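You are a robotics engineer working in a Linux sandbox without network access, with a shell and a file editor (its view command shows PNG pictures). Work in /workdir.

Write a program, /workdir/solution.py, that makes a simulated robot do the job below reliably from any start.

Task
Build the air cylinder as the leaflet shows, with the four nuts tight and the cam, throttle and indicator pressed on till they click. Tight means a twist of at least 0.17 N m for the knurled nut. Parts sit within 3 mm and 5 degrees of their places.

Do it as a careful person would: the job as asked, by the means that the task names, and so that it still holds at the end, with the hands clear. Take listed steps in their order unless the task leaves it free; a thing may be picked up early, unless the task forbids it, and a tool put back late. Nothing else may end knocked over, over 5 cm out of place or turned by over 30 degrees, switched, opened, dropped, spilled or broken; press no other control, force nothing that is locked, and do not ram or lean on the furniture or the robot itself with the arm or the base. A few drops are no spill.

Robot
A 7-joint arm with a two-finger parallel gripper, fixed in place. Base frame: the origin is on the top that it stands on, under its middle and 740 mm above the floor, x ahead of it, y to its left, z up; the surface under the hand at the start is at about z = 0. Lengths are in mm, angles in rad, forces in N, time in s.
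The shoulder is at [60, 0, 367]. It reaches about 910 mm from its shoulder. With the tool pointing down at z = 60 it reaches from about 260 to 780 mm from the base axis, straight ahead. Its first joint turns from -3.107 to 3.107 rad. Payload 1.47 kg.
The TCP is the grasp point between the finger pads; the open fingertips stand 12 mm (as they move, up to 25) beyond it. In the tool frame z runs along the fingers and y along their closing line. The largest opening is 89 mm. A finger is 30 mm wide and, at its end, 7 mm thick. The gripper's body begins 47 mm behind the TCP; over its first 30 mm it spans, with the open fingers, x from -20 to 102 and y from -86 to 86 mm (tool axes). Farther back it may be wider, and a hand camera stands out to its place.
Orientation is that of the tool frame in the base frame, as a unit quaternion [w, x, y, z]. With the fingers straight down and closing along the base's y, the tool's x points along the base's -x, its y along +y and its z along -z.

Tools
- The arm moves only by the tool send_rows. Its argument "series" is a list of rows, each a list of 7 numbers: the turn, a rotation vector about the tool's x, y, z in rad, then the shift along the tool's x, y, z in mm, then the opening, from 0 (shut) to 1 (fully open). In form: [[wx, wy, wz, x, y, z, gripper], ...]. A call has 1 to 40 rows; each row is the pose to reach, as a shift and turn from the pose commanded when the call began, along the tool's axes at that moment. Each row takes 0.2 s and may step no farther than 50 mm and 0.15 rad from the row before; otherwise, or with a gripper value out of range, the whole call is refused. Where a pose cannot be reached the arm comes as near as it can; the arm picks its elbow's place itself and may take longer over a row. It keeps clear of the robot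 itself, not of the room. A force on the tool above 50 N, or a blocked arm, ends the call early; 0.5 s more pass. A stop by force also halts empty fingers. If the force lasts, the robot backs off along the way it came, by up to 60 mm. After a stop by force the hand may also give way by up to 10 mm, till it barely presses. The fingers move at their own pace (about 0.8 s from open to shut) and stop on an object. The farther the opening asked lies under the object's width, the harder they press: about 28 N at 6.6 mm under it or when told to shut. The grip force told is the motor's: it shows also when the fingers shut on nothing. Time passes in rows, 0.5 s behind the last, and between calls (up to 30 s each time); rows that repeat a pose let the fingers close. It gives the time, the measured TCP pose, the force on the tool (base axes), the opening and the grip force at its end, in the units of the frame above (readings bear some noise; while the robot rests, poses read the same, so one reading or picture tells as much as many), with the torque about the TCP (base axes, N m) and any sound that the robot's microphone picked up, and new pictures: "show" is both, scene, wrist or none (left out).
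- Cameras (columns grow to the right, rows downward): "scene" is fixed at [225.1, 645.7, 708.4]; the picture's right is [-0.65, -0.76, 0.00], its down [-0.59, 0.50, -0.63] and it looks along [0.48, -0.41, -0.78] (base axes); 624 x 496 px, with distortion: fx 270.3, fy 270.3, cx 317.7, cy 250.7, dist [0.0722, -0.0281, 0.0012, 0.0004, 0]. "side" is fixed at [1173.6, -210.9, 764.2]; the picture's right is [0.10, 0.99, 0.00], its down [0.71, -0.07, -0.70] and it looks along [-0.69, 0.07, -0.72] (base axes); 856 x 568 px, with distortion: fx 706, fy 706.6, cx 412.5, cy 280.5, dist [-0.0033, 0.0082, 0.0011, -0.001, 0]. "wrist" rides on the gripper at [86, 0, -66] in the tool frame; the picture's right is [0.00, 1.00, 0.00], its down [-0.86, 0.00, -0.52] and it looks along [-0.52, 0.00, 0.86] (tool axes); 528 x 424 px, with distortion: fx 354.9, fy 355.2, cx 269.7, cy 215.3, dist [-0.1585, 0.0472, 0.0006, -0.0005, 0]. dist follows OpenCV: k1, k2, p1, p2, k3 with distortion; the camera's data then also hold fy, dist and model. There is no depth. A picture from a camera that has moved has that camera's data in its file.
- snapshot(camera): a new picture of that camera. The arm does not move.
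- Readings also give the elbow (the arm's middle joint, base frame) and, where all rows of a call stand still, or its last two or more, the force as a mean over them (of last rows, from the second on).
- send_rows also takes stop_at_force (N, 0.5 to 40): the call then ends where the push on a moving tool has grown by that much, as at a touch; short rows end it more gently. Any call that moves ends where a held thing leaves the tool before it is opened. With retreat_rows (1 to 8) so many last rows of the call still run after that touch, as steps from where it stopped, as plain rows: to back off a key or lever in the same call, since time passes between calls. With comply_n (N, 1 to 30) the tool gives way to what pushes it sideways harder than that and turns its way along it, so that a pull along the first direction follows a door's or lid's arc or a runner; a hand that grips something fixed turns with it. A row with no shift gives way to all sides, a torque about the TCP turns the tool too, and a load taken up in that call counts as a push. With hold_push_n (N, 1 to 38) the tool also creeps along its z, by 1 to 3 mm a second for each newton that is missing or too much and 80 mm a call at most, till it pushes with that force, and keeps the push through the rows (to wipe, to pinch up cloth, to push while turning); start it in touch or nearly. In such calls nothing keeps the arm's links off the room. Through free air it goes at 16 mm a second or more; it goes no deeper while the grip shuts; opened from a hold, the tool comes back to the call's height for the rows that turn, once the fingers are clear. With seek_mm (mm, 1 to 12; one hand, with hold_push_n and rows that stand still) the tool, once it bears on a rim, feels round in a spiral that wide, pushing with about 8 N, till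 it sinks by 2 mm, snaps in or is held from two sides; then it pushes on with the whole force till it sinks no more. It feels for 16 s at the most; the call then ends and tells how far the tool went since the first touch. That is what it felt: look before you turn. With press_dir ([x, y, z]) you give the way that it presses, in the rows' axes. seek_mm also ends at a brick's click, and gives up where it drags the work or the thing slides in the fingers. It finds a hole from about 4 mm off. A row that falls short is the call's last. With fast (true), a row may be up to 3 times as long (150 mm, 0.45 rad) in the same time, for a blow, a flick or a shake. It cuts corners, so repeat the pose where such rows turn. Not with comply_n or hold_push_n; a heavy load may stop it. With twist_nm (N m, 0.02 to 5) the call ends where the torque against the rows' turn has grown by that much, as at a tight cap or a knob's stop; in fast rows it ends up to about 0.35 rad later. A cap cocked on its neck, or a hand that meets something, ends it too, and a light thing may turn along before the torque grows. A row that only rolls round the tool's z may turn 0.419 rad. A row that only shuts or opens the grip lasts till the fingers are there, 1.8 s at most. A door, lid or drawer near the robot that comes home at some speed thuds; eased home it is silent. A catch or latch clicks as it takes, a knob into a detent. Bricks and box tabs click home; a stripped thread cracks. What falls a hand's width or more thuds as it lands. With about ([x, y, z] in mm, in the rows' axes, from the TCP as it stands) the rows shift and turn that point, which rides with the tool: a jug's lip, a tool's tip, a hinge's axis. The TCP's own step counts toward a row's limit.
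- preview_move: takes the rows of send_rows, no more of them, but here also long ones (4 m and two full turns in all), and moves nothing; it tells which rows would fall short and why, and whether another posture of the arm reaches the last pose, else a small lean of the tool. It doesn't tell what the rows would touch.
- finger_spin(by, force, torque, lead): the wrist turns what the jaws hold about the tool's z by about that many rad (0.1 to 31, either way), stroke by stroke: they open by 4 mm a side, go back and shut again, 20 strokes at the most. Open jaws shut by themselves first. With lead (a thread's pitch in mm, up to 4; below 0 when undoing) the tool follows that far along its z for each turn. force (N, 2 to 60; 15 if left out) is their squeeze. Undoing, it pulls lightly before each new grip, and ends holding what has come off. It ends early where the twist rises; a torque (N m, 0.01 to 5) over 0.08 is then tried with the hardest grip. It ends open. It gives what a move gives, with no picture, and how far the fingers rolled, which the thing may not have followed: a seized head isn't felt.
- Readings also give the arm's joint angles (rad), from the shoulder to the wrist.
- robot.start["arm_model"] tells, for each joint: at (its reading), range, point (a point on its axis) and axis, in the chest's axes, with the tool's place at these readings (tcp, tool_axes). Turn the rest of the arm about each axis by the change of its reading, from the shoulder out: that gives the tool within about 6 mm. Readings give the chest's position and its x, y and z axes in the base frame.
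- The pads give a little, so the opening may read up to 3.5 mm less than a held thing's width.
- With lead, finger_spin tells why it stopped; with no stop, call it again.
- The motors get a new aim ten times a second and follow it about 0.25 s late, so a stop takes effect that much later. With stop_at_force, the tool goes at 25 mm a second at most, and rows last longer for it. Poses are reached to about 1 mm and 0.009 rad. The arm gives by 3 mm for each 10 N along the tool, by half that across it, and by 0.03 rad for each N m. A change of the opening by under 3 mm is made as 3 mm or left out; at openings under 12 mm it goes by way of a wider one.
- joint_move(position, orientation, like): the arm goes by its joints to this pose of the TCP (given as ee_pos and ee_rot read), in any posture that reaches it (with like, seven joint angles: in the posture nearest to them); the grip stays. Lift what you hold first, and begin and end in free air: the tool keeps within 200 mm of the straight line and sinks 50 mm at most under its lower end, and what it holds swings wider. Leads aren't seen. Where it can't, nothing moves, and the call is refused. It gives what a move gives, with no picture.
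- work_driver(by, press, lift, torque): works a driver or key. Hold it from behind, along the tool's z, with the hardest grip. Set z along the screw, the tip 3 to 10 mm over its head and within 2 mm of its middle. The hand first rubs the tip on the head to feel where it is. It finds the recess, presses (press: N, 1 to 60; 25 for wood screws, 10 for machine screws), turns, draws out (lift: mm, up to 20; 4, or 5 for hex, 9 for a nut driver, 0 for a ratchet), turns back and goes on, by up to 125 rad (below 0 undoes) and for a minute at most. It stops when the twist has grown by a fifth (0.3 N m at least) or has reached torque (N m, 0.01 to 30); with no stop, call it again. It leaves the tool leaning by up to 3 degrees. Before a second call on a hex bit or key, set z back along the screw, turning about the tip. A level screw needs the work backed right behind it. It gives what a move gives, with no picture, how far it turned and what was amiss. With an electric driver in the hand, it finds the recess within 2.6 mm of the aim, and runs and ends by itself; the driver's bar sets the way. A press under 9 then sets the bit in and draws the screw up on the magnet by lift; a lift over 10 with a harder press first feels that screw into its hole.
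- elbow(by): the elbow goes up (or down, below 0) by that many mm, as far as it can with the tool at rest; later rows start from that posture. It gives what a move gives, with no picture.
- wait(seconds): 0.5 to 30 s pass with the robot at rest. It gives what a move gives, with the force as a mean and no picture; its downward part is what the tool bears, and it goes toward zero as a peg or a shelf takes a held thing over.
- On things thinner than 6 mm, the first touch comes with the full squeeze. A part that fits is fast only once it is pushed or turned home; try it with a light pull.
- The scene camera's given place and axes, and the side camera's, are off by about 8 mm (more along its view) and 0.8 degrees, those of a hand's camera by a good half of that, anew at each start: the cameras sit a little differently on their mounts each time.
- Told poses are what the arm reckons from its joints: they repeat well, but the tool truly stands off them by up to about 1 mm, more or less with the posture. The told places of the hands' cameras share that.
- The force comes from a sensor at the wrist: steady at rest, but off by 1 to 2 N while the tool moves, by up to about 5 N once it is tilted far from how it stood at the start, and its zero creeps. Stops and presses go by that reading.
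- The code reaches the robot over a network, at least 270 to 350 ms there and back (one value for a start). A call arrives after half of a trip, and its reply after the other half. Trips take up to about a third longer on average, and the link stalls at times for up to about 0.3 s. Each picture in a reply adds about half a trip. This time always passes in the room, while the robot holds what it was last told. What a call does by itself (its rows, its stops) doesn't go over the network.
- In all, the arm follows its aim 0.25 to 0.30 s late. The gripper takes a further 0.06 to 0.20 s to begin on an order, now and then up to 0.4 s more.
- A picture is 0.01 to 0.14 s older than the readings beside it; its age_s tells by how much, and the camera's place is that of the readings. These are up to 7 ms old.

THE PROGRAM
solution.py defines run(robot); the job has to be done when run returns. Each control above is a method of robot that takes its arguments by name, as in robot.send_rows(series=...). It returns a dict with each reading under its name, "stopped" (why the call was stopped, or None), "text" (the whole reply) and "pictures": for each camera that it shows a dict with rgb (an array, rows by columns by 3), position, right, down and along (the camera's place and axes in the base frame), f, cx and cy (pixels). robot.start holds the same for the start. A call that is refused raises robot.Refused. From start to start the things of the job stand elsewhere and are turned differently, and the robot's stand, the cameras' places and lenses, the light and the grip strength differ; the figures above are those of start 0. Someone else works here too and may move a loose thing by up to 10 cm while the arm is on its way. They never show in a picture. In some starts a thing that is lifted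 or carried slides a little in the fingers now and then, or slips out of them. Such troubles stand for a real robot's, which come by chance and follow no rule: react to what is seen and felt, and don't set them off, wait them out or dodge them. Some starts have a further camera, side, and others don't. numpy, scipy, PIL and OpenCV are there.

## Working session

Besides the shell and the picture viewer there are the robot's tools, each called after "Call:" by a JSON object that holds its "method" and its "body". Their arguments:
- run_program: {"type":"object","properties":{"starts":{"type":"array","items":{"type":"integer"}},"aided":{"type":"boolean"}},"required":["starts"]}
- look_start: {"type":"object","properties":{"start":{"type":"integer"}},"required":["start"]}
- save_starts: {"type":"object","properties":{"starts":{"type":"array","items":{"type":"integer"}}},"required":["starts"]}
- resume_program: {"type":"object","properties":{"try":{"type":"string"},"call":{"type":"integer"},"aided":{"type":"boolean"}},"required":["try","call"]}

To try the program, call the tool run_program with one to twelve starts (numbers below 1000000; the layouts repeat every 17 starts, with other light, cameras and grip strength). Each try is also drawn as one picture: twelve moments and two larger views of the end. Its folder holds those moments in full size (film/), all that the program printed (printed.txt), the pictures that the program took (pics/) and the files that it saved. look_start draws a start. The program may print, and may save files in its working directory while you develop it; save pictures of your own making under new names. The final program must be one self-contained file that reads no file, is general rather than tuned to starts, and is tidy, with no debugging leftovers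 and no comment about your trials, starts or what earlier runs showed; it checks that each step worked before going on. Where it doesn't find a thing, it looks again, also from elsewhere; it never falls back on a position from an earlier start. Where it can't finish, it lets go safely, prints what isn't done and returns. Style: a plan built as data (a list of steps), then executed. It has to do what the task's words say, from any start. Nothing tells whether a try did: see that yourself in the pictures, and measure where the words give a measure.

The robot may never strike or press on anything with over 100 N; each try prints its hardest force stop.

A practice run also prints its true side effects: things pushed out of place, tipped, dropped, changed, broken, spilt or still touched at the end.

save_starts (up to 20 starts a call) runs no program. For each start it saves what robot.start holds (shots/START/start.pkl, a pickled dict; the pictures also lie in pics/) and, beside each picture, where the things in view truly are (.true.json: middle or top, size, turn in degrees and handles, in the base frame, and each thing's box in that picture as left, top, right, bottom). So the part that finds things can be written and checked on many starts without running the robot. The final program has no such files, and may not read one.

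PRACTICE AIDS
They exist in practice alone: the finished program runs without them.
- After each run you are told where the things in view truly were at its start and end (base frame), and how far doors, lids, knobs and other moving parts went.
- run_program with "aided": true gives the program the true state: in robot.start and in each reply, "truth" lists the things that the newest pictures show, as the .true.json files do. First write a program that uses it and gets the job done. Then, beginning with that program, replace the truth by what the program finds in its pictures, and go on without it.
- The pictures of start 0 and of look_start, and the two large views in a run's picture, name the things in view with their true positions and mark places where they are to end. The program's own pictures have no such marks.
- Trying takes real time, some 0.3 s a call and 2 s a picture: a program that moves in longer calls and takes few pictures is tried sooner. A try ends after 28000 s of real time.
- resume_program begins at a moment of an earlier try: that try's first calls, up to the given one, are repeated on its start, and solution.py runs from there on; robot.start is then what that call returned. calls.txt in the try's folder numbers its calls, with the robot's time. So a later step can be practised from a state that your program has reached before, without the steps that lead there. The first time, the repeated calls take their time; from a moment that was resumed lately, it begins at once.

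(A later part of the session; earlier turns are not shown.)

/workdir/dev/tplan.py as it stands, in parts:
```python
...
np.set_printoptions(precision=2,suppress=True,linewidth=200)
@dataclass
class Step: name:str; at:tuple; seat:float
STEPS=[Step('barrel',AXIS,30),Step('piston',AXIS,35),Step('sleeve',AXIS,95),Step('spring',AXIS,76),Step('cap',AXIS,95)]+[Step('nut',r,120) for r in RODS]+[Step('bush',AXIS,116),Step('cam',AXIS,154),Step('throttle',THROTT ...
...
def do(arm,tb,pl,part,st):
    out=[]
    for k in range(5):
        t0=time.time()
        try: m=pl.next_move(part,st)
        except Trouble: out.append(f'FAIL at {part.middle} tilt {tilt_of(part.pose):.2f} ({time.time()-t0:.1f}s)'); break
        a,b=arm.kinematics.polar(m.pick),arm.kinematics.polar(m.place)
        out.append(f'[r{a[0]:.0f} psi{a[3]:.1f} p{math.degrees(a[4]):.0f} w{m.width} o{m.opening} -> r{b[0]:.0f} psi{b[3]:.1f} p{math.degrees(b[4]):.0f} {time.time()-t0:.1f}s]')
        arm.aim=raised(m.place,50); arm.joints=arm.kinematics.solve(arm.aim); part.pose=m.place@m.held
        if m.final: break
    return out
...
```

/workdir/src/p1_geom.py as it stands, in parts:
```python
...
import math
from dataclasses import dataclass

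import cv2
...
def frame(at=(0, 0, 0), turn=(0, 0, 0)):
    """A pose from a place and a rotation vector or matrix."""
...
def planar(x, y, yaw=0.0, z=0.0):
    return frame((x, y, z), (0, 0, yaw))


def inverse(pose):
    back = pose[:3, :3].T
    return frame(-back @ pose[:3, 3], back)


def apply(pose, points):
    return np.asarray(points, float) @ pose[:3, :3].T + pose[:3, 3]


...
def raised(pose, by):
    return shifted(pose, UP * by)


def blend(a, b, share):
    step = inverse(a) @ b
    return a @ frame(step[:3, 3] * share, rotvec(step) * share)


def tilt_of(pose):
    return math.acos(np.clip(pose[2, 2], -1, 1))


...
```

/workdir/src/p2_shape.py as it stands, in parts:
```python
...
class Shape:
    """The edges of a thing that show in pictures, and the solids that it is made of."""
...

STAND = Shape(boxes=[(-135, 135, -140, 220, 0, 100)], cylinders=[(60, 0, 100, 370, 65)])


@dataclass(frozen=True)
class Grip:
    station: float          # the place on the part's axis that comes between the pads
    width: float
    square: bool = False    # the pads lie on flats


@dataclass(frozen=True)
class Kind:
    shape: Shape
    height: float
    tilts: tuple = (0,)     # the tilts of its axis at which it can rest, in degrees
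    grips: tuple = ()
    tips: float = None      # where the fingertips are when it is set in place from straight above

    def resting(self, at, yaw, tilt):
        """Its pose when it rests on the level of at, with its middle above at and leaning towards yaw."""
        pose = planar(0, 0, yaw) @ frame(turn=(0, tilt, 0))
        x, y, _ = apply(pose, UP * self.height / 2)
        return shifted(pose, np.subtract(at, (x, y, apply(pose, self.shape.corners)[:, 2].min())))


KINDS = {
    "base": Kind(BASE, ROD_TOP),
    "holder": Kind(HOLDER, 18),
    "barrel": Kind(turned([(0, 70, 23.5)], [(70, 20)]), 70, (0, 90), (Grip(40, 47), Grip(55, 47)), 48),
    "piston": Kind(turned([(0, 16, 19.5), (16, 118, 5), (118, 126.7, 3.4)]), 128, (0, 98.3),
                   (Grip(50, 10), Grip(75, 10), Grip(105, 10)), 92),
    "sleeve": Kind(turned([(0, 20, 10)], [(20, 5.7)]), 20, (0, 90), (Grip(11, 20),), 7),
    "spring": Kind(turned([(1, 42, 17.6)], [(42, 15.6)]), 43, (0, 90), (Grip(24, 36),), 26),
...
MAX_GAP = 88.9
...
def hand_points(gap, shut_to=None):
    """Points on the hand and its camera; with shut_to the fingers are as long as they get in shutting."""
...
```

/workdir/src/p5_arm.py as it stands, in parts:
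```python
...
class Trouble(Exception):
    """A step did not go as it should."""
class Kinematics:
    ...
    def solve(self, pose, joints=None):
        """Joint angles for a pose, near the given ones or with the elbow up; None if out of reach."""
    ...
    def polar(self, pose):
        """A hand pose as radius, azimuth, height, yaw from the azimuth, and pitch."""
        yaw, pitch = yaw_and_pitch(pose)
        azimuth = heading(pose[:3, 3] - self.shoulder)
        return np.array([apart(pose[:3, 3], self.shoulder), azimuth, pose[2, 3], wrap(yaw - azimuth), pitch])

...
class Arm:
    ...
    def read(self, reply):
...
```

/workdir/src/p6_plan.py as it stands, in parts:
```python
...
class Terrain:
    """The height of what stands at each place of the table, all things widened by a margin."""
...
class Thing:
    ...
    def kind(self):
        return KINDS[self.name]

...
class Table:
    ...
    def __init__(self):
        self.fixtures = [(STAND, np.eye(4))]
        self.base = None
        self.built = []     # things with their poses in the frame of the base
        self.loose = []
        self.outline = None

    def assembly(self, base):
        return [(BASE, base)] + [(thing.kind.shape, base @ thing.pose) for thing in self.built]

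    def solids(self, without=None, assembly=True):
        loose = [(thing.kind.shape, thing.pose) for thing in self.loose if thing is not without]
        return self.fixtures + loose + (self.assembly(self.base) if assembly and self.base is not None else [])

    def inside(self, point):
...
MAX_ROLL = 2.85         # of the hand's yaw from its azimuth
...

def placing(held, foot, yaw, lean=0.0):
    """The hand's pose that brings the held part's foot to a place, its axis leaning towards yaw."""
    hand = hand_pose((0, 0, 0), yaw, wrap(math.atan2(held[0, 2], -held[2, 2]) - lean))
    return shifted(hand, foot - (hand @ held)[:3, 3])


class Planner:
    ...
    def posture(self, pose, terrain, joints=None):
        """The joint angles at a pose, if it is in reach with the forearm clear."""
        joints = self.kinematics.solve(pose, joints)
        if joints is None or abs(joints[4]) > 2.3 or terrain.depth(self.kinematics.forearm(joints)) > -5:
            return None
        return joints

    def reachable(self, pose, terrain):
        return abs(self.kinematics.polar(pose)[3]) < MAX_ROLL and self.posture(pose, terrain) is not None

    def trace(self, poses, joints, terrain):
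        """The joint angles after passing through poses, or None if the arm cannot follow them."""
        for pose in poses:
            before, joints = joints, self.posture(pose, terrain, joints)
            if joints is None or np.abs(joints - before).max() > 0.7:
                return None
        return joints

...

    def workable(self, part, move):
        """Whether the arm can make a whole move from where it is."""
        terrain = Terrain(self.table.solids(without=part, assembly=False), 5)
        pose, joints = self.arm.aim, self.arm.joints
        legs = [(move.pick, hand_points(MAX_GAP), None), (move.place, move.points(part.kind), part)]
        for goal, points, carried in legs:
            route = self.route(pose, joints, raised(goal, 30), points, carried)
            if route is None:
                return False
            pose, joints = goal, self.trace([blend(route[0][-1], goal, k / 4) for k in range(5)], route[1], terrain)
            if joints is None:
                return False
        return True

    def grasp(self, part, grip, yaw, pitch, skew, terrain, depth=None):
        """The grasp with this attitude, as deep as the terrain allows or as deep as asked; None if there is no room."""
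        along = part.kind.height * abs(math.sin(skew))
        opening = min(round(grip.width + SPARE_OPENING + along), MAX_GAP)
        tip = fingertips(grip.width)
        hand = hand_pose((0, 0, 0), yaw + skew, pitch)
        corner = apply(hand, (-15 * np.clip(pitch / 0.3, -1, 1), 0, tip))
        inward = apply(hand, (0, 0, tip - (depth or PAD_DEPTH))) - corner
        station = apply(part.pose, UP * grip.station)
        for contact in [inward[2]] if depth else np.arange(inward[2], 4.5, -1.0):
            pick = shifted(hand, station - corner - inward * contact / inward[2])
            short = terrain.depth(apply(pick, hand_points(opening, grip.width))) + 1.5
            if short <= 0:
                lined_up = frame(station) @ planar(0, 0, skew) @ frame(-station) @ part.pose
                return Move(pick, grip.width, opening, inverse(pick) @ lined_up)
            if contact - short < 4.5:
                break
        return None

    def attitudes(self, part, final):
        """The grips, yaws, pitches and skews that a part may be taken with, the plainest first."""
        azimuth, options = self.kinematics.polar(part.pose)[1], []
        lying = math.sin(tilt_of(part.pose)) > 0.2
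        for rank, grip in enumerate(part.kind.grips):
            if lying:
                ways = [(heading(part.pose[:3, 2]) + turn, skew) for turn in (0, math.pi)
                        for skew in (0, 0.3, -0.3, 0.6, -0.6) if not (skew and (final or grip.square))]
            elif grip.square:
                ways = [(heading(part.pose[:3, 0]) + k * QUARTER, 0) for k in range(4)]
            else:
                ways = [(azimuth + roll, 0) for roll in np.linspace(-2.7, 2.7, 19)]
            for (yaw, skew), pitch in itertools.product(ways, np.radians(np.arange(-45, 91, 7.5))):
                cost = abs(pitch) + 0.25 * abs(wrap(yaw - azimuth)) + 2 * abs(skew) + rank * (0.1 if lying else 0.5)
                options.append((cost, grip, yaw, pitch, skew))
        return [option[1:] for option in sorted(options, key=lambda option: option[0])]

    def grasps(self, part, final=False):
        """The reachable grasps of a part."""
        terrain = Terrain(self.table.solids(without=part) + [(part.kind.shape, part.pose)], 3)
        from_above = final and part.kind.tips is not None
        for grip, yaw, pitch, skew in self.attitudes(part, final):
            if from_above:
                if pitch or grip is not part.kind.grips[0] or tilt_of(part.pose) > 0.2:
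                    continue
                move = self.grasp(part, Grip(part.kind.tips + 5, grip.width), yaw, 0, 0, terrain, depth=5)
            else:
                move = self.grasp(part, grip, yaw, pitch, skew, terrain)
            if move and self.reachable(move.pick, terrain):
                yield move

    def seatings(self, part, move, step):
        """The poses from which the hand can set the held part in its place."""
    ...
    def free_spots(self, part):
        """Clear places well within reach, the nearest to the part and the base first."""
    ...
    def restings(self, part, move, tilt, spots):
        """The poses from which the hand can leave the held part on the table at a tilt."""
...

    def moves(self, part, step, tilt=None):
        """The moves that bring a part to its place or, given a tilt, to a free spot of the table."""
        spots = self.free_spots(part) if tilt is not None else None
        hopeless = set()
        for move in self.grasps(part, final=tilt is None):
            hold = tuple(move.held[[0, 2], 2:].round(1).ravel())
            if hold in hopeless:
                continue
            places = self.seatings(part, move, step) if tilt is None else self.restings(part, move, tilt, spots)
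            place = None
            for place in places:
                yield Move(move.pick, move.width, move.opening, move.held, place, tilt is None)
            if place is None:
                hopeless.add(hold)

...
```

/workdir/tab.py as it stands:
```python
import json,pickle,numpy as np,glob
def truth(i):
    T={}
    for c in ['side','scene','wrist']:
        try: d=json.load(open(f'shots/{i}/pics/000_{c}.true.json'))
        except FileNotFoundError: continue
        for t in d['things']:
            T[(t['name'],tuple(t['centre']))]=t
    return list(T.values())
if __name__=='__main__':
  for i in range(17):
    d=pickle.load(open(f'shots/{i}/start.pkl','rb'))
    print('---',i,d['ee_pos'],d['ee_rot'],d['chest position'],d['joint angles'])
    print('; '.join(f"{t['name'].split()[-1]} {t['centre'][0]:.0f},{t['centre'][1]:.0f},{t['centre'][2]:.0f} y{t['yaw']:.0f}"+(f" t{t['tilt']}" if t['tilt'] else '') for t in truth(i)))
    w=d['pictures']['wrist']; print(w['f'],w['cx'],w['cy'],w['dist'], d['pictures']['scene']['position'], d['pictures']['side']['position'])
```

View /workdir/v/m.png

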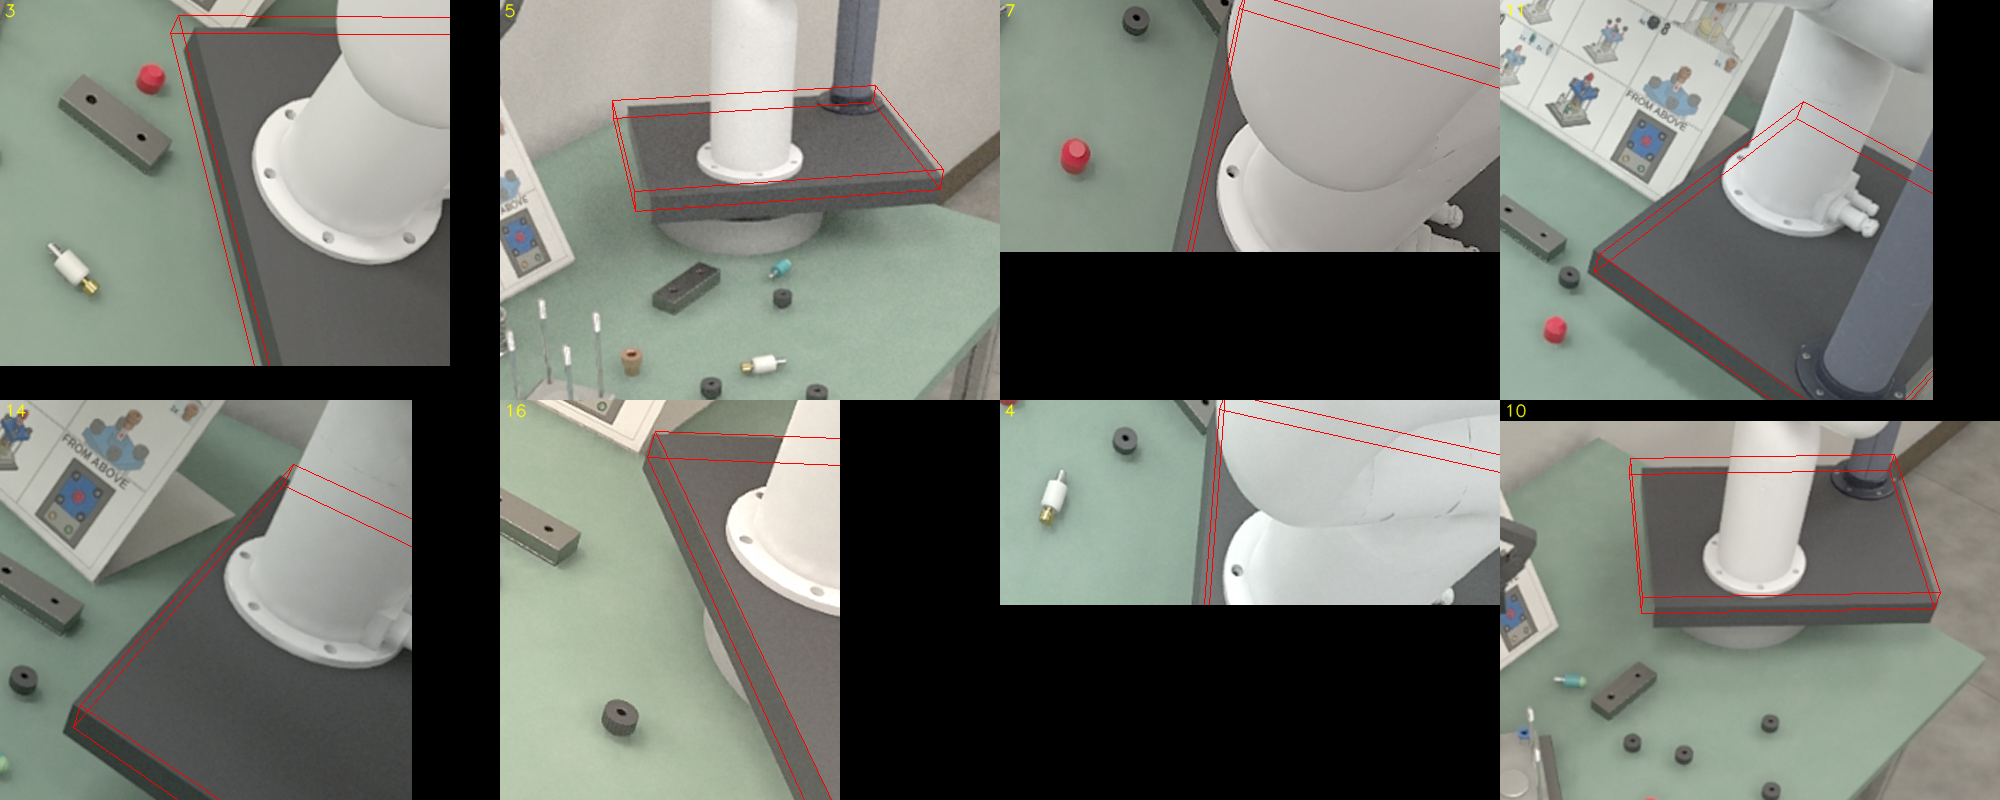

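```bash
cd /workdir; python - <<'E'
s=open('src/p2_shape.py').read()
s=s.replace('''STAND = Shape(boxes=[(-135, 135, -140, 220, 0, 100)], cylinders=[(60, 0, 100, 370, 65)])
''','''# The robot stands on a plate that overhangs a round pedestal.
PEDESTAL = Shape(cylinders=[(0, 0, 0, 70, 112), (60, 0, 100, 370, 62)])
PLATE = Shape(boxes=[(-135, 135, -140, 220, 68, 100)])
''')
open('src/p2_shape.py','w').write(s)
s=open('src/p6_plan.py').read()
s=s.replace("self.fixtures = [(STAND, np.eye(4))]","self.fixtures = [(PEDESTAL, np.eye(4))]")
s=s.replace('''    def solids(self, without=None, assembly=True):
        loose = [(thing.kind.shape, thing.pose) for thing in self.loose if thing is not without]
        return self.fixtures + loose + (self.assembly(self.base) if assembly and self.base is not None else [])
''','''    def solids(self, without=None, assembly=True, plate=True):
        solids = self.fixtures + [(thing.kind.shape, thing.pose) for thing in self.loose if thing is not without]
        if assembly and self.base is not None:
            solids += self.assembly(self.base)
        return solids + [(PLATE, np.eye(4))] * plate
''')
a=s.index('@dataclass\nclass Move'); b=s.index('def placing')
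s=s[:a]+'''@dataclass(frozen=True)
class Move:
    """One handling of a part: the hand comes down to entry, takes the part at pick and lets it go at place."""
    pick: np.ndarray
    entry: np.ndarray
    width: float
    opening: float
    held: np.ndarray        # the part's pose in the tool's frame
    place: np.ndarray = None
    final: bool = False

    def points(self, kind):
        """Points on the hand and on the part in it."""
        return np.vstack([hand_points(self.width), apply(self.held, kind.shape.corners)])


def way_in(pick, points):
    """The pose from which the hand gets to pick past the stand's plate, or None."""
    low, high = (PLATE.boxes[0] + (-5, 5)).T
    for back in (0, 25, 50):
        entry = pick @ frame((0, 0, -back))
        way = [blend(pick, entry, k / 4) for k in range(4)] + [raised(entry, rise) for rise in range(0, 110, 12)]
        swept = np.vstack([apply(pose, points) for pose in way])
        if not ((swept > low) & (swept < high)).all(1).any():
            return entry
    return None


'''+s[b:]
s=s.replace('''        return abs(self.kinematics.polar(pose)[3]) < MAX_ROLL and self.posture(pose, terrain) is not None
''','''        """Whether the hand can come down to a pose from above."""
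        joints = self.posture(pose, terrain) if abs(self.kinematics.polar(pose)[3]) < MAX_ROLL else None
        return joints is not None and self.posture(raised(pose, 80), terrain, joints) is not None
''')
a=s.index('    def workable'); b=s.index('    def grasp(')
s=s[:a]+'''    def arrival(self, start, joints, stops, points, carried=None):
        """The joint angles after a route and the way down through stops, or None if the arm cannot get there."""
        route = self.route(start, joints, raised(stops[0], 30), points, carried)
        if route is None:
            return None
        down = [blend(route[0][-1], stops[0], k / 4) for k in range(1, 4)] + stops
        return self.trace(down, route[1], Terrain(self.table.solids(without=carried, assembly=False), 5))

'''+s[b:]
s=s.replace('''                lined_up = frame(station) @ planar(0, 0, skew) @ frame(-station) @ part.pose
                return Move(pick, grip.width, opening, inverse(pick) @ lined_up)
''','''                entry = way_in(pick, hand_points(opening, grip.width))
                lined_up = frame(station) @ planar(0, 0, skew) @ frame(-station) @ part.pose
                return None if entry is None else Move(pick, entry, grip.width, opening, inverse(pick) @ lined_up)
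''')
s=s.replace("terrain = Terrain(self.table.solids(without=part) + [(part.kind.shape, part.pose)], 3)","terrain = Terrain(self.table.solids(plate=False), 3)")
s=s.replace("if move and self.reachable(move.pick, terrain):","if move and self.reachable(move.entry, terrain) and self.posture(move.pick, terrain) is not None:")
s=s.replace('''                cost = abs(pitch) + 0.25''','''                cost = abs(pitch - best_pitch) + 0.25''')
s=s.replace('''        lying = math.sin(tilt_of(part.pose)) > 0.2
''','''        lying = math.sin(tilt_of(part.pose)) > 0.2
        best_pitch = 1.0 if lying and final else 0.0
''')
a=s.index('    def moves(')
s=s[:a]+'''    def moves(self, part, step, tilt):
        """For each grasp, the poses that bring the part to its place or, given a tilt, to a free spot."""
        spots = None if tilt is None else self.free_spots(part)
        known = {}
        for move in self.grasps(part, final=tilt is None):
            hold = tuple(move.held[[0, 2], 2:].round(1).ravel())
            if hold not in known:
                known[hold] = self.seatings(part, move, step) if tilt is None else self.restings(part, move, tilt, spots)
            known[hold], places = itertools.tee(known[hold])
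            yield replace(move, final=tilt is None), places

    def has_prospect(self, part, pose, step):
        """Whether a part that lay at this pose could be brought to its place, or stood upright."""
        before, part.pose = part.pose, pose
        options = self.moves(part, step, None if part.kind.tips is None else 0.0)
        prospect = any(next(places, None) is not None for _, places in options)
        part.pose = before
        return prospect

    def next_move(self, part, step):
        """The best move towards a part's place: straight there, else stood upright or laid down to be taken anew."""
        lying = math.radians(min(part.kind.tilts, key=lambda tilt: abs(tilt - 90)))
        for tilt in (None, lying) if part.kind.tips is None else (None, 0.0, lying):
            for move, places in itertools.islice(self.moves(part, step, tilt), 40):
                joints = None
                for place in itertools.islice(places, 25 if tilt else 6):
                    if joints is None:
                        joints = self.arrival(self.arm.aim, self.arm.joints, [move.entry, move.pick], hand_points(MAX_GAP))
                        if joints is None:
                            break
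                    if ((not tilt or self.has_prospect(part, place @ move.held, step))
                            and self.arrival(move.entry, joints, [place], move.points(part.kind), part) is not None):
                        return replace(move, place=place)
        raise Trouble(f"there is no way to take the {part.name}")


'''
open('src/p6_plan.py','w').write(s)
s=open('src/p1_geom.py').read()
s=s.replace("from dataclasses import dataclass\n","from dataclasses import dataclass, replace\n")
open('src/p1_geom.py','w').write(s)
s=open('dev/tplan.py').read()
s=s.replace("o{m.opening} ->","o{m.opening} e{np.linalg.norm(m.entry-m.pick):.0f} ->").replace("arm.aim=raised(m.place,50); arm.joints=arm.kinematics.solve(arm.aim);","arm.aim=raised(m.place,50); arm.joints=arm.kinematics.solve(arm.aim,arm.kinematics.solve(m.place));")
open('dev/tplan.py','w').write(s)
E
time python dev/tplan.py 0 1 2 3 4 5 6 7 8 > /tmp/a.txt 2>&1 & python dev/tplan.py 9 10 11 12 13 14 15 16 > /tmp/b.txt 2>&1; wait; cat /tmp/a.txt /tmp/b.txt | grep -v "^   \(barrel\|cap\|sleeve\|spring\|piston\|bush\) \["
```

```text
--- 0
   nut [r182 psi0.0 p-15 w22 o38 e0 -> r379 psi0.0 p-15 0.4s] [r380 psi0.0 p0 w22 o38 e0 -> r534 psi-0.2 p0 0.1s]
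   throttle [r390 psi2.7 p60 w17 o33 e0 -> r593 psi1.3 p-30 0.2s]
   indicator [r341 psi1.7 p60 w16 o32 e0 -> r551 psi1.3 p-30 0.1s]
--- 1
   nut [r484 psi-0.3 p7 w22 o38 e0 -> r380 psi0.5 p7 0.1s] [r380 psi-0.6 p0 w22 o38 e0 -> r521 psi-0.6 p0 0.1s]
   throttle [r354 psi1.4 p60 w17 o33 e0 -> r593 psi1.0 p-30 0.1s]
--- 2
   throttle [r313 psi-1.5 p38 w17 o33 e0 -> r490 psi1.1 p-52 0.6s]
   indicator [r275 psi-0.2 p0 w16 o32 e0 -> r374 psi0.0 p0 0.4s] [r366 psi0.0 p45 w16 o32 e0 -> r451 psi1.1 p-45 0.1s]
--- 3
   cam [r166 psi0.0 p-30 w22 o38 e50 -> r472 psi0.0 p-30 0.6s] [r470 psi0.0 p0 w22 o38 e0 -> r348 psi0.4 p0 0.1s]
   throttle [r181 psi-1.1 p-23 w17 o33 e0 -> r375 psi0.0 p-22 0.7s] [r368 psi0.0 p45 w17 o33 e0 -> r350 psi1.7 p-45 0.2s]
   indicator [r344 psi-2.2 p60 w16 o32 e0 -> r306 psi1.7 p-30 0.2s]
--- 4
   nut [r190 psi0.0 p-15 w22 o38 e0 -> r379 psi0.0 p-15 0.4s] [r380 psi0.0 p0 w22 o38 e0 -> r419 psi-0.0 p0 0.1s]
   throttle [r202 psi1.7 p-30 w17 o33 e0 -> r374 psi-1.1 p60 0.7s]
   indicator [r285 psi0.0 p0 w16 o32 e0 -> r373 psi0.0 p0 0.5s] [r366 psi0.0 p45 w16 o32 e0 -> r367 psi-2.5 p-45 0.2s]
--- 5
   nut [r167 psi0.0 p-15 w22 o38 e0 -> r409 psi0.0 p-15 0.5s] [r410 psi0.0 p0 w22 o38 e0 -> r408 psi0.1 p0 0.1s]
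   throttle [r293 psi1.9 p38 w17 o33 e0 -> r516 psi0.6 p-52 0.2s]
   indicator [r102 psi-0.4 p-30 w16 o55 e50 -> r375 psi0.0 p-30 0.4s] [r366 psi0.0 p45 w16 o32 e0 -> r517 psi0.0 p-45 0.1s]
--- 6
--- 7
   nut [r201 psi0.0 p-7 w22 o38 e0 -> r380 psi0.0 p-7 0.2s] [r380 psi0.0 p0 w22 o38 e0 -> r397 psi0.1 p0 0.1s]
   cam [r157 psi-0.0 p-23 w22 o38 e0 -> r380 psi0.0 p-23 0.7s] [r380 psi0.0 p0 w22 o38 e0 -> r424 psi0.0 p0 0.1s]
   indicator [r279 psi-1.7 p45 w16 o32 e0 -> r410 psi1.4 p-45 0.4s]
--- 8
   nut [r311 psi-1.2 p7 w22 o38 e0 -> r380 psi0.0 p7 0.1s] [r380 psi0.0 p0 w22 o38 e0 -> r388 psi-0.2 p0 0.1s]
   throttle [r269 psi-0.5 p0 w17 o33 e0 -> r376 psi0.0 p0 0.7s] [r368 psi0.0 p45 w17 o33 e0 -> r450 psi1.3 p-45 0.1s]
   indicator [r298 psi2.6 p-7 w16 o32 e0 -> r397 psi-1.4 p83 0.7s]
--- 9
   throttle [r350 psi1.3 p38 w17 o33 e0 -> r556 psi1.1 p-52 0.1s]
   indicator [r494 psi-0.2 p60 w16 o32 e0 -> r539 psi0.5 p-30 0.2s]
--- 10
   nut [r187 psi0.0 p-15 w22 o38 e0 -> r379 psi0.0 p-15 0.3s] [r380 psi0.0 p0 w22 o38 e0 -> r377 psi-0.6 p0 0.1s]
   throttle [r459 psi-0.1 p0 w17 o33 e0 -> r468 psi-1.0 p0 1.2s] [r461 psi-1.0 p60 w17 o33 e0 -> r355 psi-2.0 p-30 0.1s]
   indicator [r252 psi-0.6 p0 w16 o32 e0 -> r373 psi0.0 p0 0.3s] [r366 psi0.0 p45 w16 o32 e0 -> r384 psi-2.5 p-45 0.1s]
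--- 11
   nut [r217 psi-0.9 p-8 w22 o38 e0 -> r380 psi0.0 p-7 0.3s] [r380 psi0.0 p0 w22 o38 e0 -> r582 psi-0.2 p0 0.1s]
   throttle [r399 psi1.1 p53 w17 o33 e0 -> r581 psi-1.6 p-38 0.2s]
   indicator [r452 psi0.9 p38 w16 o32 e0 -> r624 psi-1.6 p-52 0.6s]
--- 12
   throttle [r448 psi-1.5 p0 w17 o33 e0 -> r444 psi-0.5 p0 0.9s] [r455 psi2.7 p60 w17 o33 e0 -> r316 psi2.4 p-30 0.3s]
   indicator [r388 psi-2.8 p60 w16 o32 e0 -> r321 psi-2.4 p-30 0.2s]
--- 13
   throttle [r347 psi-1.4 p0 w17 o33 e0 -> r384 psi0.5 p0 0.6s] [r395 psi-2.7 p60 w17 o33 e0 -> r430 psi-1.9 p-30 0.1s]
   indicator [r349 psi0.2 p0 w16 o32 e0 -> r374 psi0.0 p0 0.4s] [r366 psi0.0 p45 w16 o32 e0 -> r466 psi-2.1 p-45 0.1s]
--- 14
   nut [r206 psi-0.0 p-7 w22 o38 e0 -> r380 psi0.0 p-7 0.2s] [r380 psi0.0 p0 w22 o38 e0 -> r525 psi-0.1 p0 0.0s]
   throttle [r395 psi0.1 p53 w17 o33 e0 -> r542 psi1.3 p-38 0.1s]
   indicator [r257 psi-0.9 p0 w16 o32 e0 -> r374 psi0.0 p0 0.4s] [r366 psi0.0 p45 w16 o32 e0 -> r501 psi1.2 p-45 0.1s]
--- 15
   nut [r190 psi0.0 p-15 w22 o38 e0 -> r439 psi0.0 p-15 0.5s] [r440 psi0.0 p0 w22 o38 e0 -> r493 psi-0.0 p0 0.1s]
   cam [r379 psi-0.6 p15 w22 o38 e0 -> r383 psi0.0 p15 0.1s] [r380 psi0.0 p0 w22 o38 e0 -> r467 psi-0.1 p0 0.1s]
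--- 16
   nut [r154 psi0.0 p-23 w22 o38 e0 -> r381 psi0.0 p-23 0.5s] [r380 psi0.0 p0 w22 o38 e0 -> r482 psi-0.1 p0 0.1s]
   nut [r217 psi0.0 p-7 w22 o38 e0 -> r380 psi-0.5 p-7 0.4s] [r380 psi-0.3 p0 w22 o38 e0 -> r546 psi-0.2 p0 0.1s]
   throttle [r373 psi-1.6 p53 w17 o33 e0 -> r586 psi-0.9 p-38 0.3s]
   indicator [r302 psi-1.5 p0 w16 o32 e0 -> r380 psi-1.5 p0 2.2s] [r379 psi-1.6 p60 w16 o32 e0 -> r597 psi-0.4 p-30 0.1s]
real	0m28.417s
user	0m27.545s
sys	0m0.475s
```

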